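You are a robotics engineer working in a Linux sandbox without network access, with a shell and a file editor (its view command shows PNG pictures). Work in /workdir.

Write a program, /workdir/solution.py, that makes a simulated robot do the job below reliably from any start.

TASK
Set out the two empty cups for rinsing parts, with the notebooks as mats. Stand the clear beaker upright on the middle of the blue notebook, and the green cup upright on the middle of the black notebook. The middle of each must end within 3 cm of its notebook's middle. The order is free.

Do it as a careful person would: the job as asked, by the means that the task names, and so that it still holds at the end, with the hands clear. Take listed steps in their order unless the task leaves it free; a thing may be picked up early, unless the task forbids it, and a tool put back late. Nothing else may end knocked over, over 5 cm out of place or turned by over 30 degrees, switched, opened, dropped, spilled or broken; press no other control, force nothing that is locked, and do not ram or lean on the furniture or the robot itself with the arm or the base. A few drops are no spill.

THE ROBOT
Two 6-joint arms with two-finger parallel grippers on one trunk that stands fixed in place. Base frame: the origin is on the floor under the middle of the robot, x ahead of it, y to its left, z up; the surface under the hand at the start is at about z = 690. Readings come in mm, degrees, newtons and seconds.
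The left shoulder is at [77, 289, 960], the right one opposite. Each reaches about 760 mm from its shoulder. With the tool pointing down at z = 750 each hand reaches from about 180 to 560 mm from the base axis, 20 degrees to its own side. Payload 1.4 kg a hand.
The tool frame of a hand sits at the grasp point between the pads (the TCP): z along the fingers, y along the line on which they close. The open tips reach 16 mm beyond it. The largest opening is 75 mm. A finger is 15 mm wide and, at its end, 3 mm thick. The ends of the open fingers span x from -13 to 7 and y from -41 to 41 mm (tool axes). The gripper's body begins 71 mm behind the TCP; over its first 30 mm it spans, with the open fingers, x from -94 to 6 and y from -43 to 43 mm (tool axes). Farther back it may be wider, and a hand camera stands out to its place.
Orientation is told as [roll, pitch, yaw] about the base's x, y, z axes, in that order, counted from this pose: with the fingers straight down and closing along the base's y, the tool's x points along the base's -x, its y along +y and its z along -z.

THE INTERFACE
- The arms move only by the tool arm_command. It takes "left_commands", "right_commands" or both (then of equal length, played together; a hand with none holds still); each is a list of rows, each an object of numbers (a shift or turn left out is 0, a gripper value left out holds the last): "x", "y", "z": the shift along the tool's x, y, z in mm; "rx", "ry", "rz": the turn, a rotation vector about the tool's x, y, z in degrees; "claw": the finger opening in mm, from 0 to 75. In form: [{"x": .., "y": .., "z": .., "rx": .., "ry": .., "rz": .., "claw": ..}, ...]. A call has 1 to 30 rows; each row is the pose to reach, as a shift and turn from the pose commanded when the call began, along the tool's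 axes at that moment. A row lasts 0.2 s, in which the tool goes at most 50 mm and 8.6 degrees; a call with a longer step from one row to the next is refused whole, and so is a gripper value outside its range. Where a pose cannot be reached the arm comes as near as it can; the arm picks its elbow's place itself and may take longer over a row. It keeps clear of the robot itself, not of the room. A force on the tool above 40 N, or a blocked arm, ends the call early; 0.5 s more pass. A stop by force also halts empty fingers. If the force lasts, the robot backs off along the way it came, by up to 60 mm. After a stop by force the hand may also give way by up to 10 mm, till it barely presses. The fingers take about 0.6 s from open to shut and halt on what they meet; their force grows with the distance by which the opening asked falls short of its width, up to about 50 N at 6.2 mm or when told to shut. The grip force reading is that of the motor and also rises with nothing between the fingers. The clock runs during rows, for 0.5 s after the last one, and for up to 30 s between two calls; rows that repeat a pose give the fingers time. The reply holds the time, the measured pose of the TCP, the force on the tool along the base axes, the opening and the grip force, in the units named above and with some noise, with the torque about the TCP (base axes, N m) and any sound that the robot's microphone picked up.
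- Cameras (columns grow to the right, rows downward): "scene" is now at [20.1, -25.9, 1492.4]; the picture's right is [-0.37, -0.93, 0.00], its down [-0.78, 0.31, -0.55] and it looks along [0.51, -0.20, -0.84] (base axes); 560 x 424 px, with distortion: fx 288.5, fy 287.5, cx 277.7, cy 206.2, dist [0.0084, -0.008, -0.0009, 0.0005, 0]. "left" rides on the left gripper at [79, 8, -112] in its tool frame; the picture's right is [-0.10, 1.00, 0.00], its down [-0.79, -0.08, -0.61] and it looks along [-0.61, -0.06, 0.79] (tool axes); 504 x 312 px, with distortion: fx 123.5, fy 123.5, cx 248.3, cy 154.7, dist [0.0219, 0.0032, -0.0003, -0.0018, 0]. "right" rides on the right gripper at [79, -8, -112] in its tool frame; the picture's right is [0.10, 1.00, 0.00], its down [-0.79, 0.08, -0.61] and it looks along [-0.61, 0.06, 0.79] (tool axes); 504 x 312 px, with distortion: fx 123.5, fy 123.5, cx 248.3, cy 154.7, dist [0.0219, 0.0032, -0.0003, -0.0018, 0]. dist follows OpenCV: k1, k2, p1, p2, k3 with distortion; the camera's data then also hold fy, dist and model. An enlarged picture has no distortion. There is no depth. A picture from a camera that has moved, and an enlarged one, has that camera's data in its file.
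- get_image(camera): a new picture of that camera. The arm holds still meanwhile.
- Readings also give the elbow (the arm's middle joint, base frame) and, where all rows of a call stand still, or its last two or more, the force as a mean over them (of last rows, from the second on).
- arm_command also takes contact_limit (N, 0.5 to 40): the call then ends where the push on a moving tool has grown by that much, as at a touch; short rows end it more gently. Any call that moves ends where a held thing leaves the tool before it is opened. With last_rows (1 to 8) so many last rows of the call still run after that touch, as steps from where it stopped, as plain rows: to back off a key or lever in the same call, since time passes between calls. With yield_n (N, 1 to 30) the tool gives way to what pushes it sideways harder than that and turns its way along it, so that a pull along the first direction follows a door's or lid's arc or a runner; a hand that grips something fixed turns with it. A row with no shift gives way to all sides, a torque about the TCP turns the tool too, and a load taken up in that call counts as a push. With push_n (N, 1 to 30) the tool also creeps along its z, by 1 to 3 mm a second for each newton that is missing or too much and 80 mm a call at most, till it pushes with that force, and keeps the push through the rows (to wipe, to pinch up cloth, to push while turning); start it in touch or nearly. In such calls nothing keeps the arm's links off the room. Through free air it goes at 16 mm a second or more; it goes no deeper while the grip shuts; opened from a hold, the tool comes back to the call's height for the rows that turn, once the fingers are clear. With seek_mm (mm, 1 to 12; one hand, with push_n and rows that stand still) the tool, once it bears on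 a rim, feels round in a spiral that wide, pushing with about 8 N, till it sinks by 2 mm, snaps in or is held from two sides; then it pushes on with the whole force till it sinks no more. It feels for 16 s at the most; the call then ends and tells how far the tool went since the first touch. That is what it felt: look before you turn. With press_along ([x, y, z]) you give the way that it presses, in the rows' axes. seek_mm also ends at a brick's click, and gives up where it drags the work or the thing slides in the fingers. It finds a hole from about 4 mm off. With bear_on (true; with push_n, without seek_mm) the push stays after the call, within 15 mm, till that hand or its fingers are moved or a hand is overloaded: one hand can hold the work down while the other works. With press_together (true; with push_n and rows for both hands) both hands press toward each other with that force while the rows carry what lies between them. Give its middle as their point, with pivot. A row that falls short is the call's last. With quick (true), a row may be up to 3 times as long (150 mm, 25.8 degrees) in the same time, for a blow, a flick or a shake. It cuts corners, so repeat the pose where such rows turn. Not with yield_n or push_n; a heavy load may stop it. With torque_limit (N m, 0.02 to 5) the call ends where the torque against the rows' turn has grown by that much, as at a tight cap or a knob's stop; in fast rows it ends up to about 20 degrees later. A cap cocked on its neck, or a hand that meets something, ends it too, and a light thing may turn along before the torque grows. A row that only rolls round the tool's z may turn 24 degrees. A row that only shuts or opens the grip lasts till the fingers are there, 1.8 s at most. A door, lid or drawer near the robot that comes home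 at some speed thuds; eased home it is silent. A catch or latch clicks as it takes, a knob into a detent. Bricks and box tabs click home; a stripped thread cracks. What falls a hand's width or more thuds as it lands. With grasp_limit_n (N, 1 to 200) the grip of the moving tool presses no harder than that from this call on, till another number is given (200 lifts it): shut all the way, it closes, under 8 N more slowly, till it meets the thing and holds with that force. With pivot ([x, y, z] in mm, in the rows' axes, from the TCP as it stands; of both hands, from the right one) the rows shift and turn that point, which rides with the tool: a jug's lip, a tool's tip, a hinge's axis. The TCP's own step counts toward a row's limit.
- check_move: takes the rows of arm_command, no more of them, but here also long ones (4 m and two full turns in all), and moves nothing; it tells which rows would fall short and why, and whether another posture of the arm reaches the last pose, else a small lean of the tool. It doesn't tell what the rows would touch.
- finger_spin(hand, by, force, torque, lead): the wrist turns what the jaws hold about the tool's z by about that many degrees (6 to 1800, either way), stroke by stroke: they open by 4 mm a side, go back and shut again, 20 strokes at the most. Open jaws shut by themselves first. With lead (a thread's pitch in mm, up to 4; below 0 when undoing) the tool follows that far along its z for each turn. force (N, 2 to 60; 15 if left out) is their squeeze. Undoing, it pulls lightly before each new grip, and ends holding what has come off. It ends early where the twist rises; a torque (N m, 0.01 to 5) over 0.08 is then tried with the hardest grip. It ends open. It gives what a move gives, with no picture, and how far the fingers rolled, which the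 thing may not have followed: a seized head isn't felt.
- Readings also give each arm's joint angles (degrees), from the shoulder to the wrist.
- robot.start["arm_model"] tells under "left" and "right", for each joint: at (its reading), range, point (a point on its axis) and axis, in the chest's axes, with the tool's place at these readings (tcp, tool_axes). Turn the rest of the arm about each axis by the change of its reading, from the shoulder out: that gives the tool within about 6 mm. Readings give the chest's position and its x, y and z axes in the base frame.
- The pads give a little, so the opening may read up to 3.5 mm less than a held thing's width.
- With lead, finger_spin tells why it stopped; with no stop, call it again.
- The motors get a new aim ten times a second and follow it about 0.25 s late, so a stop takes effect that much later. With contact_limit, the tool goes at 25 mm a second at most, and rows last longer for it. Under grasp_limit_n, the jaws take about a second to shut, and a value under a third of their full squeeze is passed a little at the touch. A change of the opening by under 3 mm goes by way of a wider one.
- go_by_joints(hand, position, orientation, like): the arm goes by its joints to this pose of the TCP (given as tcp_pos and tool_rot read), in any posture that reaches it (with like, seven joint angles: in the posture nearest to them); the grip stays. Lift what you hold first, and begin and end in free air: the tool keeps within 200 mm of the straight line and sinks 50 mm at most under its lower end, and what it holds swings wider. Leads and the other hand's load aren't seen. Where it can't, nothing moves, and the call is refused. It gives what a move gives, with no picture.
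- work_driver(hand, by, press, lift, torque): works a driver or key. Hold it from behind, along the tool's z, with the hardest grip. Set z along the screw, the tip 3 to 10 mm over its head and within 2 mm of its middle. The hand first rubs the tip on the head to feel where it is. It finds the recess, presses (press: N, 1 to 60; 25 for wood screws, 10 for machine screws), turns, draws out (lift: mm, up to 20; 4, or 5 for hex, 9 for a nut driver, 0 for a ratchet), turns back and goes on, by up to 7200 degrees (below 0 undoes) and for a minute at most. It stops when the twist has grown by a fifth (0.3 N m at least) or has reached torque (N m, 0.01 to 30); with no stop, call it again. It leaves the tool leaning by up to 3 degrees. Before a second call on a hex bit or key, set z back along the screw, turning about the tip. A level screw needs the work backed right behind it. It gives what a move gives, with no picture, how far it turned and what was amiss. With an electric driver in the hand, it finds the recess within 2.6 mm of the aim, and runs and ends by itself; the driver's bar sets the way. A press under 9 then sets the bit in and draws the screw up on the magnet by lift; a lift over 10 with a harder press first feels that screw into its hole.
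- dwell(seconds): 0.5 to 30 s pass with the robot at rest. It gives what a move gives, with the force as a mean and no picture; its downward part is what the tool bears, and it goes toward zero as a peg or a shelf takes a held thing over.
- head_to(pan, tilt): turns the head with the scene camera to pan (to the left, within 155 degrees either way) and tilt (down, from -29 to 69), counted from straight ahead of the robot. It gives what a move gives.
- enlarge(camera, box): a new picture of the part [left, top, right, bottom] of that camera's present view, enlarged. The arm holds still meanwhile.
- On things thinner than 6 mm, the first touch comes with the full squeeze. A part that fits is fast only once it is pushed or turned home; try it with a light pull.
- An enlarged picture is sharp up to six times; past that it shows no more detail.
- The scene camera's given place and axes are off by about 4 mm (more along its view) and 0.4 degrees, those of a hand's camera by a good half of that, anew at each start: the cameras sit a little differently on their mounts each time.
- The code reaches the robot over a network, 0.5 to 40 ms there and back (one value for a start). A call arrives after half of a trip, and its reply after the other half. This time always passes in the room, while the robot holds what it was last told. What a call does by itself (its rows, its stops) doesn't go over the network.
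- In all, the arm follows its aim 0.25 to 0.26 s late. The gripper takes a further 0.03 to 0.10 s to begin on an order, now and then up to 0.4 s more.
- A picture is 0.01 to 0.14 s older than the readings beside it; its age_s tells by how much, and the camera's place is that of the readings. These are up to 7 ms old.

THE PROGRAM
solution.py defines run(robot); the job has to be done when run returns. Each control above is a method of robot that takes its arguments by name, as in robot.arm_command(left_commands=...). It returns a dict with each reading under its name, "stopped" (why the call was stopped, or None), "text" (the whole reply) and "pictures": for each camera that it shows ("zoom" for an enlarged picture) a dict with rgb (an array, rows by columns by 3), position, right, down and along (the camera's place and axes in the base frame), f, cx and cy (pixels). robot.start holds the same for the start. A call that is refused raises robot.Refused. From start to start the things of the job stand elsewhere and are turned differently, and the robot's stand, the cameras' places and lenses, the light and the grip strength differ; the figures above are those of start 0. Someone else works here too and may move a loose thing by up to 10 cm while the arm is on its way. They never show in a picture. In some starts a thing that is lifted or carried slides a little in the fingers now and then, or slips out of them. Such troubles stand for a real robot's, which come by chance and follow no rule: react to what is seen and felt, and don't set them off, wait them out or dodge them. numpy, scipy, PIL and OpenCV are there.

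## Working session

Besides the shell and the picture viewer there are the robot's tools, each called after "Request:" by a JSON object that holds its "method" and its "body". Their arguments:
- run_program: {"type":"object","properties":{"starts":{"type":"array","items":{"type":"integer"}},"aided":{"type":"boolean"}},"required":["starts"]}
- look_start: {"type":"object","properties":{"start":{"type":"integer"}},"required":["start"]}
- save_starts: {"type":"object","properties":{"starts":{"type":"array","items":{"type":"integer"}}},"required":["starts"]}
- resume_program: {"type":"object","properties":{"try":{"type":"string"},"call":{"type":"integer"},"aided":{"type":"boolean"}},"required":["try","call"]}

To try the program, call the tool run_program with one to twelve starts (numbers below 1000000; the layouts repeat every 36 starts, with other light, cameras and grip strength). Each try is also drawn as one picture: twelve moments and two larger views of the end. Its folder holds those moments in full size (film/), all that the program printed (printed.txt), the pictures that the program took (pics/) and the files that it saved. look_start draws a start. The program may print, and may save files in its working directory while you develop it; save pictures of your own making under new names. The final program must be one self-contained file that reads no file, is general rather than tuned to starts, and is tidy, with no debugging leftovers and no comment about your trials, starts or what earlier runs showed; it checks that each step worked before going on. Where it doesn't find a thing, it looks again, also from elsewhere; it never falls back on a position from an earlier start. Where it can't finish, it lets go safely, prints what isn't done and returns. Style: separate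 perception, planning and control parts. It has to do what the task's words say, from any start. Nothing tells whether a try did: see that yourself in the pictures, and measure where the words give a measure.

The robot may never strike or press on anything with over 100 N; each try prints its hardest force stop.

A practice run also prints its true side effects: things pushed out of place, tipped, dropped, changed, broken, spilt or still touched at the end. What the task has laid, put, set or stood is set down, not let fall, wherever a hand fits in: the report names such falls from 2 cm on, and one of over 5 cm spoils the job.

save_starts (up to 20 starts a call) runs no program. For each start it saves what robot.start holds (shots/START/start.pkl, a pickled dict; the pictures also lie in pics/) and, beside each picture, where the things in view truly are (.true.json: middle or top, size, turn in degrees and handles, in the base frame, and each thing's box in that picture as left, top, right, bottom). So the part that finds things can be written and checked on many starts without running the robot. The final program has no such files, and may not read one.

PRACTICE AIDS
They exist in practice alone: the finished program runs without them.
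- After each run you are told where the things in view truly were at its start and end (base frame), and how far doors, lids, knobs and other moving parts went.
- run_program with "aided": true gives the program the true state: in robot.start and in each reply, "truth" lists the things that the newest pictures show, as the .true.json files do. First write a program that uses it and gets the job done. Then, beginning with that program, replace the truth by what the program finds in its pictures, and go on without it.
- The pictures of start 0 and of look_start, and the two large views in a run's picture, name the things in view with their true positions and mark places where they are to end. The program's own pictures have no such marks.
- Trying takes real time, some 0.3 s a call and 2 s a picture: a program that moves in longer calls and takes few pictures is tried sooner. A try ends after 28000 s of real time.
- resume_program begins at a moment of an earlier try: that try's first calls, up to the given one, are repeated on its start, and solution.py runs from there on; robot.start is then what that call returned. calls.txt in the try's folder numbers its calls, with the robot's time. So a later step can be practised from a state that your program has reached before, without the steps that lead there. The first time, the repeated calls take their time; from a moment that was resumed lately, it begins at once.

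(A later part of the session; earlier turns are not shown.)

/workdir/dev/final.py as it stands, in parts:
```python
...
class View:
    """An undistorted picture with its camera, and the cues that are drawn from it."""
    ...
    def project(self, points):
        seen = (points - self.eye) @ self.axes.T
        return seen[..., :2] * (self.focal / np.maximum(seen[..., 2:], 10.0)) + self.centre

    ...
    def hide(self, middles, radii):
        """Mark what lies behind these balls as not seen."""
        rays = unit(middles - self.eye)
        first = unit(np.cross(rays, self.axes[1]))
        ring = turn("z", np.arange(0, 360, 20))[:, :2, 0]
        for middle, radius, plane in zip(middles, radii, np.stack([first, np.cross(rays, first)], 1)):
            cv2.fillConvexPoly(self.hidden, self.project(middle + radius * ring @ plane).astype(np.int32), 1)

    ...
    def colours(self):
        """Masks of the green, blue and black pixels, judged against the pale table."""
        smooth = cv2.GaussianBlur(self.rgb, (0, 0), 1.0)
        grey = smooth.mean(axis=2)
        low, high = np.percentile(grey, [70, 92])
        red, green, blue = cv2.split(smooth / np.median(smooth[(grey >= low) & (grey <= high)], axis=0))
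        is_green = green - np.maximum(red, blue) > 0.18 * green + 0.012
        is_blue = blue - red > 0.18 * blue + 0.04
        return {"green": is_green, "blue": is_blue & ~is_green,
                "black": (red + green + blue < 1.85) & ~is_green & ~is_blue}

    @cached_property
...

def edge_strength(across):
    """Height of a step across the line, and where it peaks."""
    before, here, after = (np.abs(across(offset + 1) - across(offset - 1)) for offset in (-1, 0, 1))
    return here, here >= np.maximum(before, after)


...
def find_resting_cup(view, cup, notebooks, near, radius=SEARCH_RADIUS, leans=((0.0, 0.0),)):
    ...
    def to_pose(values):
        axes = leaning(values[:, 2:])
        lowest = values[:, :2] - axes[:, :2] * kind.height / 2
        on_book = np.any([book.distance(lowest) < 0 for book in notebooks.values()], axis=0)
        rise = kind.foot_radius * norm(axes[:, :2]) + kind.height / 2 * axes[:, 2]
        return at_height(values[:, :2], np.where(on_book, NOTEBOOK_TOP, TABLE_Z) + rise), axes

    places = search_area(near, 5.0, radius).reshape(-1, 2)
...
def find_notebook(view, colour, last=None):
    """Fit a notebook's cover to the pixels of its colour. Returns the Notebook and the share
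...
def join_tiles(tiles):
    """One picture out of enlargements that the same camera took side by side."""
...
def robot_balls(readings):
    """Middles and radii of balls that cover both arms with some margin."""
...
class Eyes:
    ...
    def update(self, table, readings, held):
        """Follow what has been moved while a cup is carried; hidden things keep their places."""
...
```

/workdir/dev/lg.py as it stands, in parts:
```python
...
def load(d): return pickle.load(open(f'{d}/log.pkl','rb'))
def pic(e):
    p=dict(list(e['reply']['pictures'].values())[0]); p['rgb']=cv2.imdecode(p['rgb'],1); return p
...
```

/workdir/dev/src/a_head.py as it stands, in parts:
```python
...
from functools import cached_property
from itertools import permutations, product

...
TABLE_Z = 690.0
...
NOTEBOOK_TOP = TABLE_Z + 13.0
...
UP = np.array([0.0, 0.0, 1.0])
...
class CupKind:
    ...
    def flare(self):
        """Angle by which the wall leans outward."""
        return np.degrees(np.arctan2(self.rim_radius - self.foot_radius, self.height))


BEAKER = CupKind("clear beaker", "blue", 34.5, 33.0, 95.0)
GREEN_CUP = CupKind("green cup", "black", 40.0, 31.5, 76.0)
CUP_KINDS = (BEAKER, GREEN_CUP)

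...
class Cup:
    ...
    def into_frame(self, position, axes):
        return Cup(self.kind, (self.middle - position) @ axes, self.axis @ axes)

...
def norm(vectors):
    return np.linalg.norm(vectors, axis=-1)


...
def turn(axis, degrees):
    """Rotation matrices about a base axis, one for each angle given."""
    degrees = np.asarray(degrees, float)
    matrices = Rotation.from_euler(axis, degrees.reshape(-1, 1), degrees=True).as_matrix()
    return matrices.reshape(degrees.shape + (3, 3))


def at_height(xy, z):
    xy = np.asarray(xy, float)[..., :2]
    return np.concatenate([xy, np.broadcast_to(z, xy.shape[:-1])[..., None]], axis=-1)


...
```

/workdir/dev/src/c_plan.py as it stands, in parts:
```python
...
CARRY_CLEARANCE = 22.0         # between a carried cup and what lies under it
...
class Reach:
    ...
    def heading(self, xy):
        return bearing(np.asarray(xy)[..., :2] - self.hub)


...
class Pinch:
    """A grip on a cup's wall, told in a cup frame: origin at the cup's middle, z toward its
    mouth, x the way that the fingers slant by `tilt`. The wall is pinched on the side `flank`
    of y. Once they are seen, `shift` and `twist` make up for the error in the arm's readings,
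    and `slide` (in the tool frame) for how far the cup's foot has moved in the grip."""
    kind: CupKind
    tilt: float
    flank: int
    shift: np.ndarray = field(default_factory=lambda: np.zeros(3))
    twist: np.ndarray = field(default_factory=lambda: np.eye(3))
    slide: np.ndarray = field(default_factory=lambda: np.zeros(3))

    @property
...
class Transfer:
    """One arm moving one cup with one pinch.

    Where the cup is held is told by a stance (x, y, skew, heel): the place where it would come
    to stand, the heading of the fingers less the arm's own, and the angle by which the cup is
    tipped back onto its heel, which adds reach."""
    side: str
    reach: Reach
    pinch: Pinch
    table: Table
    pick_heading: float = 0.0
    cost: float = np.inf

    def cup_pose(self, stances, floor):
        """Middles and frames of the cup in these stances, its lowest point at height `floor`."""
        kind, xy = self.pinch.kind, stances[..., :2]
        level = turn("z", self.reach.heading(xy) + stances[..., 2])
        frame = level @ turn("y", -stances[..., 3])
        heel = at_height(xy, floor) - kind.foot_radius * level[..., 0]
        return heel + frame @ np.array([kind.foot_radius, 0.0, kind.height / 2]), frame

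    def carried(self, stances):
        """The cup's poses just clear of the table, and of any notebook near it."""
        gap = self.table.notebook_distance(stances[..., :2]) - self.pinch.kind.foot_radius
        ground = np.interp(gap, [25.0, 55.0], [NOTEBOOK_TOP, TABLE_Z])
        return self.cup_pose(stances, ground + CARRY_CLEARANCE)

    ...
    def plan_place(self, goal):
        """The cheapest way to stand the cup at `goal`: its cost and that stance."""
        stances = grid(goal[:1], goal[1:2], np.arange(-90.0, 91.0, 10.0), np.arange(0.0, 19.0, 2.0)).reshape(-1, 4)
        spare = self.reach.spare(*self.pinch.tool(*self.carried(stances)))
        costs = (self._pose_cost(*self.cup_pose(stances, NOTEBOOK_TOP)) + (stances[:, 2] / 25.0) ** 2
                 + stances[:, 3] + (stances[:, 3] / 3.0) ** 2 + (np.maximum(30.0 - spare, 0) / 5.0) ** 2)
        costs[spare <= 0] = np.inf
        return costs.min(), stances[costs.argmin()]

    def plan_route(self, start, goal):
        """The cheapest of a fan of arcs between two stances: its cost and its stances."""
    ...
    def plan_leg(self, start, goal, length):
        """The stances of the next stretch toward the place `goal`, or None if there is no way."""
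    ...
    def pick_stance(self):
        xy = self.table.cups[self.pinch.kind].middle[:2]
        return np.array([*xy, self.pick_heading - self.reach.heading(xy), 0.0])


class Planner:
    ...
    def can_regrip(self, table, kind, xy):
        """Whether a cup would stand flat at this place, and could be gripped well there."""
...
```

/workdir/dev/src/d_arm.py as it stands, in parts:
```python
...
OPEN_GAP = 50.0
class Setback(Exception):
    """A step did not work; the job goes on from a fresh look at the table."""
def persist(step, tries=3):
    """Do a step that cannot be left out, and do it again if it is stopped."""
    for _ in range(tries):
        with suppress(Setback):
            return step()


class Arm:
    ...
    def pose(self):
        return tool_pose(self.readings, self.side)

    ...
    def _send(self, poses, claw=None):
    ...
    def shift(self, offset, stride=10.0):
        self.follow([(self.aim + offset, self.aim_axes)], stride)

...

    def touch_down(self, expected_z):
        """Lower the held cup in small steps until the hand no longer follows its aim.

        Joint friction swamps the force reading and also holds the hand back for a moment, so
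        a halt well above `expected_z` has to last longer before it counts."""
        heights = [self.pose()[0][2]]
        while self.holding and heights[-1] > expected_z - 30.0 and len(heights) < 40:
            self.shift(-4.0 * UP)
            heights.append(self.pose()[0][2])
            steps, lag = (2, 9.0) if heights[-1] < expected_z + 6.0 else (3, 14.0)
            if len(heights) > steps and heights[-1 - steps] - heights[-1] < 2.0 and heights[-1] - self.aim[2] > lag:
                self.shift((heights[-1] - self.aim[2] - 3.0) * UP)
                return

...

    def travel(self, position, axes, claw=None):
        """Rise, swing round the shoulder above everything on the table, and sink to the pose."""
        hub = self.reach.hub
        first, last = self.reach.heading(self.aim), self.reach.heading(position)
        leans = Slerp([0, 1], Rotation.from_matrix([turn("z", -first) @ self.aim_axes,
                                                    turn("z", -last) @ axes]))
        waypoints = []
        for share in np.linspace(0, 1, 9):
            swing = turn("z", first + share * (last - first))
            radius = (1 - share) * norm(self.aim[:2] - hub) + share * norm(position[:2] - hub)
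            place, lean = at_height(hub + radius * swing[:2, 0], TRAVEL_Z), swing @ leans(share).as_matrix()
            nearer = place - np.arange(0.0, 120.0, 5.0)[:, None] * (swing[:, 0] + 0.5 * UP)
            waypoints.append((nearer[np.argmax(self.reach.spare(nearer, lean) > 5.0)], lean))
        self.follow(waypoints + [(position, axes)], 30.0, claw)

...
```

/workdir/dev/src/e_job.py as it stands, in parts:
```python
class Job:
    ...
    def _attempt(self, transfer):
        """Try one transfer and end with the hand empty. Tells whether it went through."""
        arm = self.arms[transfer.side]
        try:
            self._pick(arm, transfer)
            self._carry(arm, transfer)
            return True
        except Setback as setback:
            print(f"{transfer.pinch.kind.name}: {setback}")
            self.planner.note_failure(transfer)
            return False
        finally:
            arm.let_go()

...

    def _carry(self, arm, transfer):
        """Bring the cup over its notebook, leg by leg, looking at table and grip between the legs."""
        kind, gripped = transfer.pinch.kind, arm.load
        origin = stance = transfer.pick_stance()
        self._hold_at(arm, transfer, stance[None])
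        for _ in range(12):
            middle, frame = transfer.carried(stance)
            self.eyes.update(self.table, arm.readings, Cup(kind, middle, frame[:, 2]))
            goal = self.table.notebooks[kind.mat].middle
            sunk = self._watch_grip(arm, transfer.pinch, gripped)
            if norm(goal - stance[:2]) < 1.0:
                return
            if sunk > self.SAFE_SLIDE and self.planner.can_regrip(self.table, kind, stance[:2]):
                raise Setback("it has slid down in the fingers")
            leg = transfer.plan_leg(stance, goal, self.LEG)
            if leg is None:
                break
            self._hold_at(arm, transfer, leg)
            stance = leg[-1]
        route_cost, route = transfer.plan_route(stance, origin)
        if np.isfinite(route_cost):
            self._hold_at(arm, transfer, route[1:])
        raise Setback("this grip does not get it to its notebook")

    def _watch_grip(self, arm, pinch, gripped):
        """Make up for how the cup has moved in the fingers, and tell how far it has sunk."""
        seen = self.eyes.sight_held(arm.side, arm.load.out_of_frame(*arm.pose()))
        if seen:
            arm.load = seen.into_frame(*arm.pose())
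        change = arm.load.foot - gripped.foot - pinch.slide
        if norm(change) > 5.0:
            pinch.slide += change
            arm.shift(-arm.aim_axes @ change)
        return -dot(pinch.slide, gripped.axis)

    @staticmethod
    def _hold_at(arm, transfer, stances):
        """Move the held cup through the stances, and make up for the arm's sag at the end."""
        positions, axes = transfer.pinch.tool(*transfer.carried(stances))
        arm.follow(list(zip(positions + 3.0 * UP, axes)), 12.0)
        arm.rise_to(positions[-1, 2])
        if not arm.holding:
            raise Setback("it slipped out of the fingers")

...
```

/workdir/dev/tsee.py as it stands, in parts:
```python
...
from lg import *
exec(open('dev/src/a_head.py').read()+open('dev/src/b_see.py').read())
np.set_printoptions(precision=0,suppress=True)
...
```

```bash
cd /workdir && awk '$1>=58 && $1<=74' runs/013_start73/out.txt | cut -c1-120; for s in 66 174 138; do echo == $s; awk '/PLAN clear/{p=1} /PLAN green/{p=0} p' runs/013_start$s/out.txt | grep -v "^update" | cut -c1-130 | head -48; done
```

```text
   58 _hold_at aim 697,-289,809 lag -5,3,-3 gap 4.0 704,-314,768 tilt 9
   64 touch_down aim 697,-289,805 lag -5,2,-2 gap 4.0 703,-314,765 tilt 8
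   65 touch_down aim 697,-289,801 lag -5,2,-1 gap 4.0 703,-314,762 tilt 8
   66 touch_down aim 697,-289,797 lag -5,2,-2 gap 4.0 703,-314,757 tilt 8
   67 touch_down aim 697,-289,793 lag -4,2,1 gap 4.0 705,-314,755 tilt 9
   68 touch_down aim 697,-289,789 lag -2,2,4 gap 4.0 707,-315,755 tilt 9
   69 touch_down aim 697,-289,785 lag -1,2,8 gap 4.0 709,-315,755 tilt 9
   70 touch_down aim 697,-289,781 lag 2,2,12 gap 4.0 712,-315,756 tilt 10
   71 touch_down aim 697,-289,777 lag 4,2,15 gap 4.0 714,-315,756 tilt 11
   72 touch_down aim 697,-289,789 lag 4,2,4 gap 4.0 714,-315,756 tilt 11
   73 release aim 702,-288,789 lag 1,1,6 gap 50.1 693,-319,750 tilt 0
   74 let_go aim 702,-288,844 lag -2,2,-12 gap 50.1 693,-319,750 tilt 0
== 66
PLAN clear beaker right 54 1 cost 60
  sight -10,4,1 lean -1,-1 q 0.80
   15 home_in aim 395,-143,821 lag 2,0,4 gap 49.9 410,-176,737 tilt 0
  sight 1,0,-1 lean 0,-1 q 0.76
   18 home_in aim 396,-142,776 lag 0,-1,2 gap 49.9 410,-176,737 tilt 0
   19 grip aim 396,-142,776 lag 1,-1,2 gap 8.6 407,-177,738 tilt 0
   20 _hold_at aim 397,-143,804 lag -6,-3,-9 gap 8.6 399,-180,753 tilt 2
  sight -1,-1,7 lean 3,0 q 0.49
   26 _hold_at aim 483,-181,805 lag -5,1,-3 gap 8.6 484,-211,760 tilt 2
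  sight 1,-2,6 lean 0,-3 q 0.58
   32 _hold_at aim 575,-222,806 lag -5,1,-3 gap 7.0 583,-251,759 tilt 10
  sight 4,1,0 lean -9,-4 q 0.63
   38 _watch_grip aim 563,-223,810 lag -7,1,-15 gap 7.0 567,-254,750 tilt 9
   39 _hold_at aim 657,-264,823 lag -5,3,-3 gap 7.0 664,-291,776 tilt 10
  sight -4,-1,8 lean -11,-4 q 0.66
   45 _hold_at aim 751,-305,823 lag -4,3,-3 gap 7.0 759,-331,774 tilt 10
  sight -1,-2,6 lean -11,-4 q 0.70
   51 touch_down aim 751,-305,819 lag -4,3,-3 gap 7.0 758,-331,770 tilt 10
   52 touch_down aim 751,-305,815 lag -4,3,1 gap 7.0 759,-331,770 tilt 10
   53 touch_down aim 751,-305,811 lag -4,3,-3 gap 7.0 758,-331,762 tilt 10
   54 touch_down aim 751,-305,807 lag -5,3,-3 gap 7.0 758,-331,757 tilt 10
   55 touch_down aim 751,-305,803 lag -4,3,-2 gap 7.0 759,-332,755 tilt 10
   56 touch_down aim 751,-305,799 lag -3,2,2 gap 7.0 760,-332,755 tilt 11
   57 touch_down aim 751,-305,795 lag -2,2,6 gap 7.0 763,-332,756 tilt 11
   58 touch_down aim 751,-305,791 lag 0,2,10 gap 7.0 765,-332,756 tilt 12
   59 touch_down aim 751,-305,797 lag 1,2,4 gap 7.0 765,-332,756 tilt 12
   60 release aim 764,-301,797 lag 2,0,8 gap 49.9 771,-326,750 tilt 0
   61 let_go aim 764,-301,852 lag -1,0,-12 gap 49.9 771,-326,750 tilt 0
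survey 70 c:779,-327,750/0,0 g:425,38,728/0,0 blue:782,-338 black:688,-20 bot:505,-528
== 174
PLAN clear beaker right 48 1 cost 57
  sight -5,6,1 lean -1,-1 q 0.85
   15 home_in aim 399,-141,818 lag 2,0,4 gap 50.0 410,-176,737 tilt 0
  sight 0,0,0 lean -1,-2 q 0.81
   18 home_in aim 398,-140,774 lag 2,1,3 gap 50.0 410,-176,737 tilt 0
   19 grip aim 398,-140,774 lag 2,2,3 gap 8.3 411,-170,738 tilt 0
   20 _hold_at aim 400,-138,802 lag -8,-3,-10 gap 7.3 404,-174,751 tilt 1
   21 rise_to aim 400,-138,809 lag -7,-2,-9 gap 7.1 406,-173,759 tilt 2
  sight 6,2,0 lean -1,-3 q 0.66
   27 _watch_grip aim 390,-144,814 lag -2,0,-6 gap 7.1 401,-175,767 tilt 2
   28 _hold_at aim 476,-180,808 lag -6,0,-3 gap 7.1 481,-211,764 tilt 4
  sight -7,2,11 lean -5,-3 q 0.66
   34 _watch_grip aim 480,-180,802 lag -9,-1,-6 gap 7.0 481,-212,755 tilt 4
   35 _hold_at aim 571,-221,803 lag -6,1,-4 gap 7.0 575,-251,759 tilt 7
  sight 3,-1,3 lean -8,-2 q 0.65
   41 _hold_at aim 661,-262,817 lag -4,2,-3 gap 7.0 668,-290,773 tilt 10
  sight -1,-2,7 lean -11,-4 q 0.70
   47 _watch_grip aim 657,-262,819 lag -3,2,-7 gap 7.0 664,-290,769 tilt 9
   48 _hold_at aim 750,-303,819 lag -4,3,-3 gap 7.0 757,-330,773 tilt 10
  sight -1,1,6 lean -11,-3 q 0.69
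   54 touch_down aim 750,-303,815 lag -4,2,-3 gap 7.0 756,-330,769 tilt 10
   55 touch_down aim 750,-303,811 lag -5,2,-3 gap 7.0 755,-330,765 tilt 10
   56 touch_down aim 750,-303,807 lag -4,2,0 gap 7.0 756,-330,764 tilt 10
   57 touch_down aim 750,-303,803 lag -4,2,1 gap 7.0 757,-330,761 tilt 10
   58 touch_down aim 750,-303,799 lag -4,2,-1 gap 7.0 756,-330,755 tilt 10
   59 touch_down aim 750,-303,795 lag -3,2,3 gap 7.0 758,-330,756 tilt 11
   60 touch_down aim 750,-303,791 lag -1,2,7 gap 7.0 760,-331,756 tilt 11
   61 touch_down aim 750,-303,787 lag 1,2,11 gap 7.0 762,-331,756 tilt 12
   62 touch_down aim 750,-303,795 lag 1,2,4 gap 7.0 762,-331,756 tilt 12
   63 release aim 762,-300,795 lag 2,-1,9 gap 50.0 754,-336,750 tilt 0
   64 let_go aim 762,-300,850 lag -1,0,-12 gap 50.0 754,-336,750 tilt 0
survey 73 c:761,-337,750/0,0 g:424,37,728/0,0 blue:780,-338 black:682,-20 bot:505,-528
== 138
PLAN clear beaker right 48 1 cost 53
  sight 2,9,2 lean -1,-1 q 0.77
   15 home_in aim 397,-141,820 lag 3,0,4 gap 50.2 410,-176,737 tilt 0
  sight 0,0,0 lean -1,-2 q 0.77
   18 home_in aim 397,-140,775 lag 2,0,3 gap 50.2 410,-176,737 tilt 0
   19 grip aim 397,-140,775 lag 2,0,3 gap 7.6 411,-174,738 tilt 0
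   20 _hold_at aim 399,-140,803 lag -7,-4,-10 gap 7.6 402,-179,752 tilt 2
   21 rise_to aim 399,-140,810 lag -6,-3,-9 gap 7.6 402,-178,760 tilt 2
  sight -2,1,4 lean -2,-2 q 0.54
   27 _hold_at aim 485,-178,805 lag -5,1,-2 gap 7.6 487,-209,761 tilt 2
  sight -5,-1,8 lean -8,-2 q 0.48
   33 _hold_at aim 577,-220,806 lag -5,1,-4 gap 7.2 579,-250,760 tilt 4
  sight 7,-2,4 lean -7,-3 q 0.65
   39 _hold_at aim 668,-262,820 lag -6,2,-5 gap 7.2 670,-291,773 tilt 7
  sight -1,0,6 lean -9,-3 q 0.67
   45 _hold_at aim 758,-304,821 lag -4,2,-4 gap 7.2 763,-332,774 tilt 9
  sight 9,-1,7 lean -3,-4 q 0.64
   51 touch_down aim 758,-304,817 lag -4,2,-2 gap 7.2 763,-333,772 tilt 9
   52 touch_down aim 758,-304,813 lag -5,2,-2 gap 7.2 762,-333,767 tilt 9
   53 touch_down aim 758,-304,809 lag -5,2,-3 gap 7.2 762,-333,762 tilt 9
   54 touch_down aim 758,-304,805 lag -4,2,-1 gap 7.2 763,-333,760 tilt 9
   55 touch_down aim 758,-304,801 lag -4,2,0 gap 7.2 763,-333,758 tilt 9
   56 touch_down aim 758,-304,797 lag -4,2,2 gap 7.2 764,-333,755 tilt 9
   57 touch_down aim 758,-304,793 lag -2,2,5 gap 7.2 765,-333,755 tilt 10
   58 touch_down aim 758,-304,789 lag -1,1,9 gap 7.2 768,-333,755 tilt 10
   59 touch_down aim 758,-304,795 lag 0,1,4 gap 7.2 768,-333,756 tilt 10
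   60 release aim 758,-304,795 lag 0,2,3 gap 50.5 763,-346,750 tilt 0
   61 let_go aim 758,-304,850 lag -3,2,-16 gap 50.5 763,-346,750 tilt 0
survey 70 c:765,-350,750/0,0 g:416,35,728/0,0 blue:775,-342 black:678,-22 bot:500,-532
```

```bash
cd /workdir && sed -n 68,78p runs/013_start73/calls.txt | cut -c1-200; sed -n 58,66p runs/013_start174/calls.txt | cut -c1-200; cat > solution.py <<'E'
import numpy as np
def run(robot):
    def show(r):
        t=[t for t in r.get('truth',[]) if t['name']=='lab beaker']
        print(r['right_tcp_pos'], r['right_finger_gap'], r['right_wrist_force'], [(x['centre'],x['tilt']) for x in t])
    show(robot.start)
    for g in (8,12,16,20,25,30,35,40,45,50):
        r=robot.arm_command(right_commands=[dict(claw=g)]); show(r)
        robot.enlarge(camera='right',box=[170,70,330,230])
E
```

```text
68 79.3 s arm_command
69 80.0 s arm_command
70 80.8 s arm_command
71 81.5 s arm_command
72 82.4 s arm_command
73 84.3 s arm_command
74 86.0 s arm_command
75 90.9 s arm_command
76 91.9 s dwell
77 91.9 s get_image
78 92.0 s enlarge
58 57.9 s arm_command
59 58.6 s arm_command
60 59.4 s arm_command
61 60.1 s arm_command
62 60.8 s arm_command
63 63.0 s arm_command
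64 64.7 s arm_command
65 69.8 s arm_command
66 70.9 s dwell
```

Request:
{"method": "resume_program", "body": {"try": "013_start73", "call": 72, "aided": true}}

```text
start 73: the program ran to its end; ended at 92 s after 20 calls; force stops 0; side effects: none; picture: runs/014_start73/film.png
truly, at the start (base frame, mm): lab beaker middle [400.0, -139.0, 737.0], turned -137.0 degrees; log book middle [718.0, -320.0, 696.0], turned 83.0 degrees; scrap cup middle [408.0, 7.0, 728.0], turned 9.0 degrees; notebook middle [579.0, 4.0, 696.0], turned -20.0 degrees; rinse bottle cap middle [500.0, -542.0, 819.0], turned -90.0 degrees; rinse bottle middle [500.0, -542.0, 758.0], turned -90.0 degrees
truly, at the end (base frame, mm): lab beaker middle [695.0, -317.0, 750.0], turned 123.0 degrees; log book middle [718.0, -320.0, 696.0], turned 83.0 degrees; scrap cup middle [427.0, 82.0, 728.0], turned 7.0 degrees; notebook middle [579.0, 4.0, 696.0], turned -20.0 degrees; rinse bottle cap middle [500.0, -542.0, 819.0], turned -90.0 degrees; rinse bottle middle [500.0, -542.0, 758.0], turned -90.0 degrees; teaching panel stop button middle [557.0, 670.0, 772.0], slid to 0.0 (shut 0.0, open 5.0); teaching panel middle [497.0, 772.0, 730.0], turned -86.0 degrees
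truly, parts that move: teaching panel stop button slides from 0 (shut) to 5 (open) mm: 0 at the start, 0 to 0 on the way, 0 at the end
[700.8, -287.0, 792.4] 4.0 [-3.2, 0.5, -1.3] [([714.0, -315.0, 756.0], 11)]
[700.4, -287.0, 792.2] 8.2 [2.0, -0.4, -0.3] [([700.0, -320.0, 753.0], 5)]
[699.6, -287.3, 792.0] 12.2 [1.6, 0.9, 0.3] [([695.0, -317.0, 750.0], 0)]
[697.0, -287.3, 789.9] 16.2 [-2.8, 0.7, 0.7] [([695.0, -317.0, 750.0], 0)]
[696.9, -287.4, 789.7] 20.2 [3.3, -0.3, -0.2] [([695.0, -317.0, 750.0], 0)]
[695.4, -287.3, 788.8] 25.2 [-3.4, 0.3, 0.6] [([695.0, -317.0, 750.0], 0)]
[695.7, -287.4, 789.0] 30.1 [-5.0, 1.7, 0.7] [([695.0, -317.0, 750.0], 0)]
[696.1, -287.7, 789.2] 35.2 [-6.0, 1.2, 0.5] [([695.0, -317.0, 750.0], 0)]
[696.0, -287.7, 789.3] 40.2 [-0.7, 0.2, 0.0] [([695.0, -317.0, 750.0], 0)]
[696.0, -287.8, 789.3] 45.1 [-0.9, 0.5, -0.8] [([695.0, -317.0, 750.0], 0)]
[696.0, -287.8, 789.3] 50.2 [0.9, 0.0, 0.0] [([695.0, -317.0, 750.0], 0)]
```

```bash
cd /workdir && python3 - <<'E'
import re
def sub(f,a,b):
    s=open(f).read(); assert s.count(a)==1,(f,a,s.count(a)); open(f,'w').write(s.replace(a,b))
sub('dev/src/a_head.py','import permutations, product','import product')
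sub('dev/src/b_see.py','''        """Masks of the green, blue and black pixels, judged against the pale table."""''','''        """Masks of the green and the blue pixels, and of the black ones on the pale table top."""''')
sub('dev/src/b_see.py','''        return {"green": is_green, "blue": is_blue & ~is_green,
                "black": (red + green + blue < 1.85) & ~is_green & ~is_blue}
''','''        is_dark = (red + green + blue < 1.85) & ~is_green & ~is_blue
        table_top = hull_of_patches(~is_dark & (self.hidden == 0))
        return {"green": is_green, "blue": is_blue & ~is_green, "black": is_dark & table_top}
''')
sub('dev/src/b_see.py','''def edge_strength(across):''','''def hull_of_patches(mask):
    """The convex hull of a mask's large patches."""
    patches, _ = cv2.findContours(np.uint8(mask), cv2.RETR_EXTERNAL, cv2.CHAIN_APPROX_SIMPLE)
    large = [patch for patch in patches if cv2.contourArea(patch) > 0.04 * mask.size]
    hull = np.zeros(mask.shape, np.uint8)
    if large:
        cv2.fillConvexPoly(hull, cv2.convexHull(np.concatenate(large)), 1)
    return hull > 0


def edge_strength(across):''')
sub('dev/src/c_plan.py',"for how far the cup's foot has moved in the grip","for how far the cup has moved in the grip")
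sub('dev/src/c_plan.py','''    Where the cup is held is told by a stance (x, y, skew, heel): the place where it would come
    to stand, the heading of the fingers less the arm's own, and the angle by which the cup is
    tipped back onto its heel, which adds reach."""''','''    Where the cup is held is told by a stance (x, y, skew, heel): the place of its middle, the
    heading of the fingers less the arm's own, and the angle by which the cup is tipped back
    onto its heel, which adds reach."""''')
sub('dev/src/c_plan.py','''        level = turn("z", self.reach.heading(xy) + stances[..., 2])
        frame = level @ turn("y", -stances[..., 3])
        heel = at_height(xy, floor) - kind.foot_radius * level[..., 0]
        return heel + frame @ np.array([kind.foot_radius, 0.0, kind.height / 2]), frame
''','''        frame = turn("z", self.reach.heading(xy) + stances[..., 2]) @ turn("y", -stances[..., 3])
        return at_height(xy, floor + kind.middle_height(frame[..., 2])), frame
''')
sub('dev/src/a_head.py','''        return np.degrees(np.arctan2(self.rim_radius - self.foot_radius, self.height))
''','''        return np.degrees(np.arctan2(self.rim_radius - self.foot_radius, self.height))

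    def middle_height(self, axis):
        """Height of the cup's middle over its lowest point, for one or many directions of its axis."""
        return self.foot_radius * norm(axis[..., :2]) + self.height / 2 * axis[..., 2]
''')
sub('dev/src/b_see.py','''        rise = kind.foot_radius * norm(axes[:, :2]) + kind.height / 2 * axes[:, 2]
        return at_height(values[:, :2], np.where(on_book, NOTEBOOK_TOP, TABLE_Z) + rise), axes
''','''        return at_height(values[:, :2], np.where(on_book, NOTEBOOK_TOP, TABLE_Z) + kind.middle_height(axes)), axes
''')
sub('dev/src/c_plan.py','np.maximum(30.0 - spare, 0)','np.maximum(24.0 - spare, 0)')
s=open('dev/src/d_arm.py').read()
a=s.index('    def touch_down'); b=s.index('    def travel')
s=s[:a]+'''    def touch_down(self):
        """Lower the held cup in small steps until the hand no longer follows its aim, and tell
        whether something bears the cup.

        Joint friction swamps the force reading and also holds the hand back for a moment, so
        a halt well above the expected height has to last longer before it counts."""
        heights = [self.pose()[0][2]]
        expected = heights[0] - CARRY_CLEARANCE
        while self.holding and heights[-1] > expected - 30.0 and len(heights) < 40:
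            self.shift(-4.0 * UP)
            heights.append(self.pose()[0][2])
            steps, lag = (2, 9.0) if heights[-1] < expected + 6.0 else (3, 14.0)
            if len(heights) > steps and heights[-1 - steps] - heights[-1] < 2.0 and heights[-1] - self.aim[2] > lag:
                self.shift((heights[-1] - self.aim[2] - 3.0) * UP)
                return True
        return False

    def grip(self, cup):
        """Shut the jaws gently on the wall of this cup."""
        self._send([(self.aim, self.aim_axes)] * 5, np.linspace(0.8 * OPEN_GAP, 0.0, 5))
        self.load = cup.into_frame(*self.pose())

    def release(self):
        self._send([(self.aim, self.aim_axes)] * 7, np.linspace(self.gap + 5.0, OPEN_GAP, 7))

    def let_go(self):
        """Set down what the hand still holds, and rise straight out of the cup."""
        if self.holding:
            with suppress(Setback):  # a stop on the way down is a touch, too
                self.touch_down()
        if self.holding:
            persist(self.release)
        persist(lambda: self.shift(55.0 * UP))

'''+s[b:]
open('dev/src/d_arm.py','w').write(s)
s=open('dev/src/e_job.py').read()
a=s.index('    def _carry'); b=s.index('    def _watch_grip')
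s=s[:a]+'''    def _carry(self, arm, transfer):
        """Bring the cup toward its notebook, leg by leg, looking at table and grip between the
        legs. Returns the last stance, and whether that is over the notebook's middle."""
        kind, gripped = transfer.pinch.kind, arm.load
        leg = transfer.pick_stance()[None]
        for _ in range(12):
            self._hold_at(arm, transfer, leg)
            stance = leg[-1]
            middle, frame = transfer.carried(stance)
            self.eyes.update(self.table, arm.readings, Cup(kind, middle, frame[:, 2]))
            goal = self.table.notebooks[kind.mat].middle
            sunk = self._watch_grip(arm, transfer.pinch, gripped)
            if norm(goal - stance[:2]) < 1.0:
                return stance, True
            if sunk > self.SAFE_SLIDE and self.planner.can_regrip(self.table, kind, stance[:2]):
                raise Setback("it has slid down in the fingers")
            leg = transfer.plan_leg(stance, goal, self.LEG)
            if leg is None:
                break
        return stance, False

    def _deliver(self, arm, transfer):
        """Stand the held cup on its notebook; where that fails, take it back to where it stood."""
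        origin = transfer.pick_stance()
        stance, arrived = self._carry(arm, transfer)
        if arrived and arm.touch_down():
            arm.release()
            return
        self._hold_at(arm, transfer, stance[None])
        route_cost, route = transfer.plan_route(stance, origin)
        if np.isfinite(route_cost):
            self._hold_at(arm, transfer, route)
        raise Setback("it could not be set on its notebook")

'''+s[b:]
s=s.replace("            self._carry(arm, transfer)\n            return True","            self._deliver(arm, transfer)\n            return True")
s=s.replace("arm.load.foot - gripped.foot","arm.load.middle - gripped.middle")
open('dev/src/e_job.py','w').write(s)
E
bash dev/build.sh
cat > dev/tsur.py <<'E'
import sys,glob; sys.path.insert(0,'/workdir/dev')
from lg import *; from final import *
import final
from multiprocessing import Pool
def one(d):
    cv2.setNumThreads(1); L=load(d); res=[]
    for i,e in enumerate(L):
        if e['call']=='get_image' and '_overview' in e['stack'] and 'survey' in e['stack']:
            def mk():
                v=View(join_tiles([pic(L[i+1]),pic(L[i+2])])); v.hide(*robot_balls([x for x in L[:i] if 'left_elbow' in x['reply']][-1]['reply'])); return v
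            for c,n in (('blue','log book'),('black','notebook')):
                v=mk(); t=np.array(L[i+2]['truth'][n]['centre'],float)
                b,s=find_notebook(v,c)
                # runner-up: blank the true notebook
                m=np.zeros(v.hidden.shape,np.uint8); ring=turn('z',np.arange(0,360,20))[:,:,0]
                cv2.fillConvexPoly(m,v.project(t+145*ring).astype(np.int32),1); v.colours[c]=v.colours[c]&(m==0)
                s2=find_notebook(v,c)[1]
                res.append((s,norm(b.middle-t[:2]),s2,c,d[-12:],i))
    return res
if __name__=='__main__':
    ds=[d for a in sys.argv[1:] for d in sorted(glob.glob(f'/workdir/runs/{a}*'))]
    R=sum(Pool(2).map(one,ds),[])
    for c in ('blue','black'):
        S=np.array([r[:3] for r in R if r[3]==c]); print(c,len(S),'support min %.2f'%S[:,0].min(),'err mean %.1f max %.1f'%(S[:,1].mean(),S[:,1].max()),'runner-up max %.2f'%S[:,2].max())
    print([(round(float(r[0]),2),round(r[1]),round(float(r[2]),2),*r[3:]) for r in R if r[0]<.55 or r[1]>13 or r[2]>.25])
E
time python3 dev/tsur.py 010 013
```

```text
blue 99 support min 0.78 err mean 8.6 max 17.3 runner-up max 0.13
black 99 support min 0.64 err mean 7.7 max 15.0 runner-up max 0.18
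[(0.66, 13, 0.11, 'black', '/010_start33', 113), (0.96, 16, -0.01, 'blue', '/010_start69', 5), (0.95, 13, -0.17, 'black', '/010_start69', 5), (0.91, 14, -0.0, 'blue', '/010_start69', 62), (0.95, 13, -0.17, 'black', '/010_start69', 62), (0.91, 14, -0.01, 'blue', '/010_start69', 115), (0.65, 15, -0.17, 'black', '/010_start69', 115), (0.97, 13, 0.02, 'blue', '/010_start71', 5), (0.9, 13, 0.01, 'blue', '/010_start71', 53), (0.89, 13, 0.0, 'blue', '/010_start71', 106), (0.95, 17, 0.0, 'blue', '013_start203', 326), (0.94, 13, 0.0, 'black', '013_start203', 326), (0.95, 17, 0.0, 'blue', '013_start203', 345), (0.95, 17, 0.0, 'blue', '013_start203', 364), (0.65, 14, 0.11, 'black', '/013_start33', 160)]
real	3m11.690s
user	5m51.155s
sys	0m2.906s
```

Request:
{"method": "run_program", "body": {"starts": [210,246,282,229,239,217,243,213,215,206,211,230], "aided": true}}

```text
start 210: the program ran to its end; ended at 124 s after 123 calls; force stops 0; side effects: none; picture: runs/015_start210/film.png
truly, at the start (base frame, mm): lab beaker middle [410.0, -176.0, 737.0], turned 137.0 degrees; log book middle [777.0, -338.0, 696.0], turned 173.0 degrees; scrap cup middle [419.0, 38.0, 728.0], turned -78.0 degrees; notebook middle [680.0, -20.0, 696.0], turned 178.0 degrees; rinse bottle cap middle [500.0, -526.0, 819.0], turned -90.0 degrees; rinse bottle middle [500.0, -526.0, 758.0], turned -90.0 degrees
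truly, at the end (base frame, mm): lab beaker middle [773.0, -340.0, 750.0], turned 96.0 degrees; log book middle [777.0, -338.0, 696.0], turned 173.0 degrees; scrap cup middle [680.0, -13.0, 741.0], turned -78.0 degrees; notebook middle [680.0, -20.0, 696.0], turned 178.0 degrees; rinse bottle cap middle [500.0, -526.0, 819.0], turned -90.0 degrees; rinse bottle middle [500.0, -526.0, 758.0], turned -90.0 degrees; teaching panel stop button middle [557.0, 620.0, 772.0], slid to 0.0 (shut 0.0, open 5.0); teaching panel middle [497.0, 722.0, 730.0], turned -86.0 degrees
truly, parts that move: teaching panel stop button slides from 0 (shut) to 5 (open) mm: 0 at the start, 0 to 0 on the way, 0 at the end; spare teaching panel stop button slides from 0 (shut) to 5 (open) mm: 0 at the start, 0 to 0 on the way, 0 at the end

start 246: the program ran to its end; ended at 141 s after 144 calls; force stops 0; side effects: none; picture: runs/015_start246/film.png
truly, at the start (base frame, mm): lab beaker middle [410.0, -176.0, 737.0], turned 137.0 degrees; log book middle [777.0, -338.0, 696.0], turned 173.0 degrees; scrap cup middle [419.0, 38.0, 728.0], turned -78.0 degrees; notebook middle [680.0, -20.0, 696.0], turned 178.0 degrees
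truly, at the end (base frame, mm): lab beaker middle [790.0, -318.0, 750.0], turned 167.0 degrees; log book middle [777.0, -338.0, 696.0], turned 173.0 degrees; scrap cup middle [678.0, -11.0, 741.0], turned -64.0 degrees; notebook middle [680.0, -20.0, 696.0], turned 178.0 degrees; rinse bottle cap middle [500.0, -526.0, 819.0], turned -90.0 degrees; rinse bottle middle [500.0, -526.0, 758.0], turned -90.0 degrees; teaching panel stop button middle [557.0, 620.0, 772.0], slid to 0.0 (shut 0.0, open 5.0); teaching panel middle [497.0, 722.0, 730.0], turned -86.0 degrees
truly, parts that move: teaching panel stop button slides from 0 (shut) to 5 (open) mm: 0 at the start, 0 to 0 on the way, 0 at the end; spare teaching panel stop button slides from 0 (shut) to 5 (open) mm: 0 at the start, 0 to 0 on the way, 0 at the end

start 282: the program ran to its end; ended at 127 s after 127 calls; force stops 0; side effects: none; picture: runs/015_start282/film.png
truly, at the start (base frame, mm): lab beaker middle [410.0, -176.0, 737.0], turned 137.0 degrees; log book middle [777.0, -338.0, 696.0], turned 173.0 degrees; scrap cup middle [419.0, 38.0, 728.0], turned -78.0 degrees; notebook middle [680.0, -20.0, 696.0], turned 178.0 degrees; rinse bottle cap middle [500.0, -526.0, 819.0], turned -90.0 degrees; rinse bottle middle [500.0, -526.0, 758.0], turned -90.0 degrees
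truly, at the end (base frame, mm): lab beaker middle [774.0, -327.0, 750.0], turned 143.0 degrees; log book middle [777.0, -338.0, 696.0], turned 173.0 degrees; scrap cup middle [682.0, -10.0, 741.0], turned -122.0 degrees; notebook middle [680.0, -20.0, 696.0], turned 178.0 degrees; rinse bottle cap middle [500.0, -526.0, 819.0], turned -90.0 degrees; rinse bottle middle [500.0, -526.0, 758.0], turned -90.0 degrees; teaching panel stop button middle [557.0, 620.0, 772.0], slid to 0.0 (shut 0.0, open 5.0); teaching panel middle [497.0, 722.0, 730.0], turned -86.0 degrees
truly, parts that move: teaching panel stop button slides from 0 (shut) to 5 (open) mm: 0 at the start, 0 to 0 on the way, 0 at the end; spare teaching panel stop button slides from 0 (shut) to 5 (open) mm: 0 at the start, 0 to 0 on the way, 0 at the end

start 229: the program ran to its end; ended at 116 s after 118 calls; force stops 0; side effects: none; picture: runs/015_start229/film.png
truly, at the start (base frame, mm): lab beaker middle [507.0, -185.0, 737.0], turned -21.0 degrees; log book middle [730.0, -249.0, 696.0], turned -36.0 degrees; scrap cup middle [424.0, 85.0, 728.0], turned 117.0 degrees; notebook middle [670.0, 19.0, 696.0], turned 98.0 degrees; rinse bottle cap middle [450.0, -454.0, 819.0], turned -90.0 degrees; rinse bottle middle [450.0, -454.0, 758.0], turned -90.0 degrees
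truly, at the end (base frame, mm): lab beaker middle [728.0, -243.0, 750.0], turned -41.0 degrees; log book middle [730.0, -249.0, 696.0], turned -36.0 degrees; scrap cup middle [664.0, 11.0, 741.0], turned 113.0 degrees; notebook middle [670.0, 19.0, 696.0], turned 98.0 degrees; rinse bottle cap middle [450.0, -454.0, 819.0], turned -90.0 degrees; rinse bottle middle [450.0, -454.0, 758.0], turned -90.0 degrees; teaching panel stop button middle [507.0, 620.0, 772.0], slid to 0.0 (shut 0.0, open 5.0); teaching panel middle [447.0, 722.0, 730.0], turned -86.0 degrees
truly, parts that move: teaching panel stop button slides from 0 (shut) to 5 (open) mm: 0 at the start, 0 to 0 on the way, 0 at the end; spare teaching panel stop button slides from 0 (shut) to 5 (open) mm: 0 at the start, 0 to 0 on the way, 0 at the end

start 239: the program ran to its end; ended at 169 s after 176 calls; force stops 0; side effects: none; picture: runs/015_start239/film.png
truly, at the start (base frame, mm): lab beaker middle [397.0, 80.0, 737.0], turned -40.0 degrees; log book middle [709.0, 134.0, 696.0], turned 48.0 degrees; scrap cup middle [396.0, 217.0, 728.0], turned 120.0 degrees; notebook middle [720.0, 410.0, 696.0], turned 138.0 degrees; rinse bottle cap middle [500.0, -182.0, 819.0], turned -90.0 degrees; rinse bottle middle [500.0, -182.0, 758.0], turned -90.0 degrees
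truly, at the end (base frame, mm): lab beaker middle [691.0, 145.0, 750.0], turned 27.0 degrees; log book middle [709.0, 134.0, 696.0], turned 48.0 degrees; scrap cup middle [716.0, 395.0, 741.0], turned 173.0 degrees; notebook middle [720.0, 410.0, 696.0], turned 138.0 degrees; teaching panel stop button middle [557.0, 720.0, 772.0], slid to 0.0 (shut 0.0, open 5.0); rinse bottle cap middle [500.0, -182.0, 819.0], turned -90.0 degrees
truly, parts that move: teaching panel stop button slides from 0 (shut) to 5 (open) mm: 0 at the start, 0 to 0 on the way, 0 at the end; robot stop box button slides from 0 (shut) to 5 (open) mm: 0 at the start, 0 to 0 on the way, 0 at the end; spare teaching panel stop button slides from 0 (shut) to 5 (open) mm: 0 at the start, 0 to 0 on the way, 0 at the end

start 217: the program ran to its end; ended at 120 s after 121 calls; force stops 0; side effects: none; picture: runs/015_start217/film.png
truly, at the start (base frame, mm): lab beaker middle [400.0, -139.0, 737.0], turned -137.0 degrees; log book middle [718.0, -320.0, 696.0], turned 83.0 degrees; scrap cup middle [408.0, 7.0, 728.0], turned 9.0 degrees; notebook middle [579.0, 4.0, 696.0], turned -20.0 degrees
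truly, at the end (base frame, mm): lab beaker middle [712.0, -309.0, 750.0], turned -177.0 degrees; log book middle [718.0, -320.0, 696.0], turned 83.0 degrees; scrap cup middle [577.0, -11.0, 741.0], turned 27.0 degrees; notebook middle [579.0, 4.0, 696.0], turned -20.0 degrees; rinse bottle cap middle [500.0, -542.0, 819.0], turned -90.0 degrees; rinse bottle middle [500.0, -542.0, 758.0], turned -90.0 degrees; teaching panel stop button middle [557.0, 670.0, 772.0], slid to 0.0 (shut 0.0, open 5.0); teaching panel middle [497.0, 772.0, 730.0], turned -86.0 degrees
truly, parts that move: teaching panel stop button slides from 0 (shut) to 5 (open) mm: 0 at the start, 0 to 0 on the way, 0 at the end

start 243: the program ran to its end; ended at 125 s after 127 calls; force stops 0; side effects: none; picture: runs/015_start243/film.png
truly, at the start (base frame, mm): lab beaker middle [364.0, 27.0, 737.0], turned 128.0 degrees; log book middle [695.0, -107.0, 696.0], turned -115.0 degrees; scrap cup middle [430.0, 262.0, 728.0], turned -126.0 degrees; notebook middle [634.0, 362.0, 696.0], turned 142.0 degrees; rinse bottle cap middle [450.0, -233.0, 819.0], turned -90.0 degrees; rinse bottle middle [450.0, -233.0, 758.0], turned -90.0 degrees
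truly, at the end (base frame, mm): lab beaker middle [688.0, -114.0, 750.0], turned 99.0 degrees; log book middle [695.0, -107.0, 696.0], turned -115.0 degrees; scrap cup middle [641.0, 355.0, 741.0], turned -95.0 degrees; notebook middle [634.0, 362.0, 696.0], turned 142.0 degrees; teaching panel stop button middle [507.0, 670.0, 772.0], slid to 0.0 (shut 0.0, open 5.0); rinse bottle cap middle [450.0, -233.0, 819.0], turned -90.0 degrees; rinse bottle middle [450.0, -233.0, 758.0], turned -90.0 degrees; teaching panel middle [447.0, 772.0, 730.0], turned -86.0 degrees
truly, parts that move: teaching panel stop button slides from 0 (shut) to 5 (open) mm: 0 at the start, 0 to 0 on the way, 0 at the end; spare teaching panel stop button slides from 0 (shut) to 5 (open) mm: 0 at the start, 0 to 0 on the way, 0 at the end; robot stop box button slides from 0 (shut) to 5 (open) mm: 0 at the start, 0 to 0 on the way, 0 at the end

start 213: the program ran to its end; ended at 122 s after 118 calls; force stops 0; side effects: none; picture: runs/015_start213/film.png
truly, at the start (base frame, mm): lab beaker middle [410.0, 51.0, 737.0], turned 164.0 degrees; log book middle [687.0, -110.0, 696.0], turned 91.0 degrees; scrap cup middle [470.0, 275.0, 728.0], turned 128.0 degrees; notebook middle [652.0, 76.0, 696.0], turned 87.0 degrees; rinse bottle cap middle [483.0, -320.0, 819.0], turned -90.0 degrees; rinse bottle middle [483.0, -320.0, 758.0], turned -90.0 degrees
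truly, at the end (base frame, mm): lab beaker middle [673.0, -107.0, 750.0], turned 114.0 degrees; log book middle [687.0, -110.0, 696.0], turned 91.0 degrees; scrap cup middle [661.0, 79.0, 741.0], turned 83.0 degrees; notebook middle [652.0, 76.0, 696.0], turned 87.0 degrees; rinse bottle cap middle [483.0, -320.0, 819.0], turned -90.0 degrees; rinse bottle middle [483.0, -320.0, 758.0], turned -90.0 degrees; teaching panel stop button middle [507.0, 720.0, 772.0], slid to 0.0 (shut 0.0, open 5.0); teaching panel middle [447.0, 822.0, 730.0], turned -86.0 degrees
truly, parts that move: teaching panel stop button slides from 0 (shut) to 5 (open) mm: 0 at the start, 0 to 0 on the way, 0 at the end; spare teaching panel stop button slides from 0 (shut) to 5 (open) mm: 0 at the start, 0 to 0 on the way, 0 at the end

start 215: the program ran to its end; ended at 114 s after 115 calls; force stops 0; side effects: none; picture: runs/015_start215/film.png
truly, at the start (base frame, mm): lab beaker middle [477.0, -209.0, 737.0], turned 12.0 degrees; log book middle [617.0, -359.0, 696.0], turned 89.0 degrees; scrap cup middle [409.0, -52.0, 728.0], turned -77.0 degrees; notebook middle [726.0, -95.0, 696.0], turned -84.0 degrees; rinse bottle cap middle [500.0, -595.0, 819.0], turned -90.0 degrees; rinse bottle middle [500.0, -595.0, 758.0], turned -90.0 degrees
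truly, at the end (base frame, mm): lab beaker middle [614.0, -351.0, 750.0], turned 9.0 degrees; log book middle [617.0, -359.0, 696.0], turned 89.0 degrees; scrap cup middle [730.0, -83.0, 741.0], turned -115.0 degrees; notebook middle [726.0, -95.0, 696.0], turned -84.0 degrees; rinse bottle cap middle [500.0, -595.0, 819.0], turned -90.0 degrees; rinse bottle middle [500.0, -595.0, 758.0], turned -90.0 degrees; teaching panel stop button middle [557.0, 620.0, 772.0], slid to 0.0 (shut 0.0, open 5.0); teaching panel middle [497.0, 722.0, 730.0], turned -86.0 degrees
truly, parts that move: teaching panel stop button slides from 0 (shut) to 5 (open) mm: 0 at the start, 0 to 0 on the way, 0 at the end; spare teaching panel stop button slides from 0 (shut) to 5 (open) mm: 0 at the start, 0 to 0 on the way, 0 at the end

start 206: the program ran to its end; ended at 138 s after 138 calls; force stops 0; side effects: none; picture: runs/015_start206/film.png
truly, at the start (base frame, mm): lab beaker middle [374.0, -204.0, 737.0], turned 115.0 degrees; log book middle [665.0, -192.0, 696.0], turned -34.0 degrees; scrap cup middle [348.0, 168.0, 728.0], turned 2.0 degrees; notebook middle [695.0, 42.0, 696.0], turned 95.0 degrees; rinse bottle cap middle [450.0, -357.0, 819.0], turned -90.0 degrees; rinse bottle middle [450.0, -357.0, 758.0], turned -90.0 degrees
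truly, at the end (base frame, mm): lab beaker middle [661.0, -188.0, 750.0], turned 86.0 degrees; log book middle [665.0, -192.0, 696.0], turned -34.0 degrees; scrap cup middle [691.0, 44.0, 741.0], turned 37.0 degrees; notebook middle [695.0, 42.0, 696.0], turned 95.0 degrees; rinse bottle cap middle [450.0, -357.0, 819.0], turned -90.0 degrees; rinse bottle middle [450.0, -357.0, 758.0], turned -90.0 degrees; teaching panel stop button middle [507.0, 620.0, 772.0], slid to 0.0 (shut 0.0, open 5.0); teaching panel middle [447.0, 722.0, 730.0], turned -86.0 degrees
truly, parts that move: teaching panel stop button slides from 0 (shut) to 5 (open) mm: 0 at the start, 0 to 0 on the way, 0 at the end; spare teaching panel stop button slides from 0 (shut) to 5 (open) mm: 0 at the start, 0 to 0 on the way, 0 at the end

start 211: the program ran to its end; ended at 122 s after 121 calls; force stops 0; side effects: none; picture: runs/015_start211/film.png
truly, at the start (base frame, mm): lab beaker middle [414.0, 82.0, 737.0], turned -125.0 degrees; log book middle [649.0, -24.0, 696.0], turned 113.0 degrees; scrap cup middle [439.0, 283.0, 728.0], turned -97.0 degrees; notebook middle [659.0, 242.0, 696.0], turned -91.0 degrees; rinse bottle cap middle [450.0, -319.0, 819.0], turned -90.0 degrees; rinse bottle middle [450.0, -319.0, 758.0], turned -90.0 degrees; teaching panel stop button middle [507.0, 620.0, 772.0], slid to 0.0 (shut 0.0, open 5.0)
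truly, at the end (base frame, mm): lab beaker middle [639.0, -15.0, 750.0], turned -152.0 degrees; log book middle [649.0, -24.0, 696.0], turned 113.0 degrees; scrap cup middle [664.0, 244.0, 741.0], turned -88.0 degrees; notebook middle [659.0, 242.0, 696.0], turned -91.0 degrees; rinse bottle cap middle [450.0, -319.0, 819.0], turned -90.0 degrees; teaching panel stop button middle [507.0, 620.0, 772.0], slid to 0.0 (shut 0.0, open 5.0); rinse bottle middle [450.0, -319.0, 758.0], turned -90.0 degrees; teaching panel middle [447.0, 722.0, 730.0], turned -86.0 degrees
truly, parts that move: teaching panel stop button slides from 0 (shut) to 5 (open) mm: 0 at the start, 0 to 0 on the way, 0 at the end; spare teaching panel stop button slides from 0 (shut) to 5 (open) mm: 0 at the start, 0 to 0 on the way, 0 at the end; robot stop box button slides from 0 (shut) to 5 (open) mm: 0 at the start, 0 to 0 on the way, 0 at the end

start 230: the program ran to its end; ended at 121 s after 120 calls; force stops 0; side effects: none; picture: runs/015_start230/film.png
truly, at the start (base frame, mm): lab beaker middle [395.0, -142.0, 737.0], turned 167.0 degrees; log book middle [690.0, -175.0, 696.0], turned 7.0 degrees; scrap cup middle [424.0, 12.0, 728.0], turned 56.0 degrees; notebook middle [670.0, 113.0, 696.0], turned 145.0 degrees; rinse bottle cap middle [500.0, -430.0, 819.0], turned -90.0 degrees; rinse bottle middle [500.0, -430.0, 758.0], turned -90.0 degrees
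truly, at the end (base frame, mm): lab beaker middle [696.0, -157.0, 750.0], turned 179.0 degrees; log book middle [690.0, -175.0, 696.0], turned 7.0 degrees; scrap cup middle [673.0, 114.0, 741.0], turned 92.0 degrees; notebook middle [670.0, 113.0, 696.0], turned 145.0 degrees; rinse bottle cap middle [500.0, -430.0, 819.0], turned -90.0 degrees; rinse bottle middle [500.0, -430.0, 758.0], turned -90.0 degrees; teaching panel stop button middle [557.0, 670.0, 772.0], slid to 0.0 (shut 0.0, open 5.0); teaching panel middle [497.0, 772.0, 730.0], turned -86.0 degrees
truly, parts that move: teaching panel stop button slides from 0 (shut) to 5 (open) mm: 0 at the start, 0 to 0 on the way, 0 at the end; spare teaching panel stop button slides from 0 (shut) to 5 (open) mm: 0 at the start, 0 to 0 on the way, 0 at the end
```

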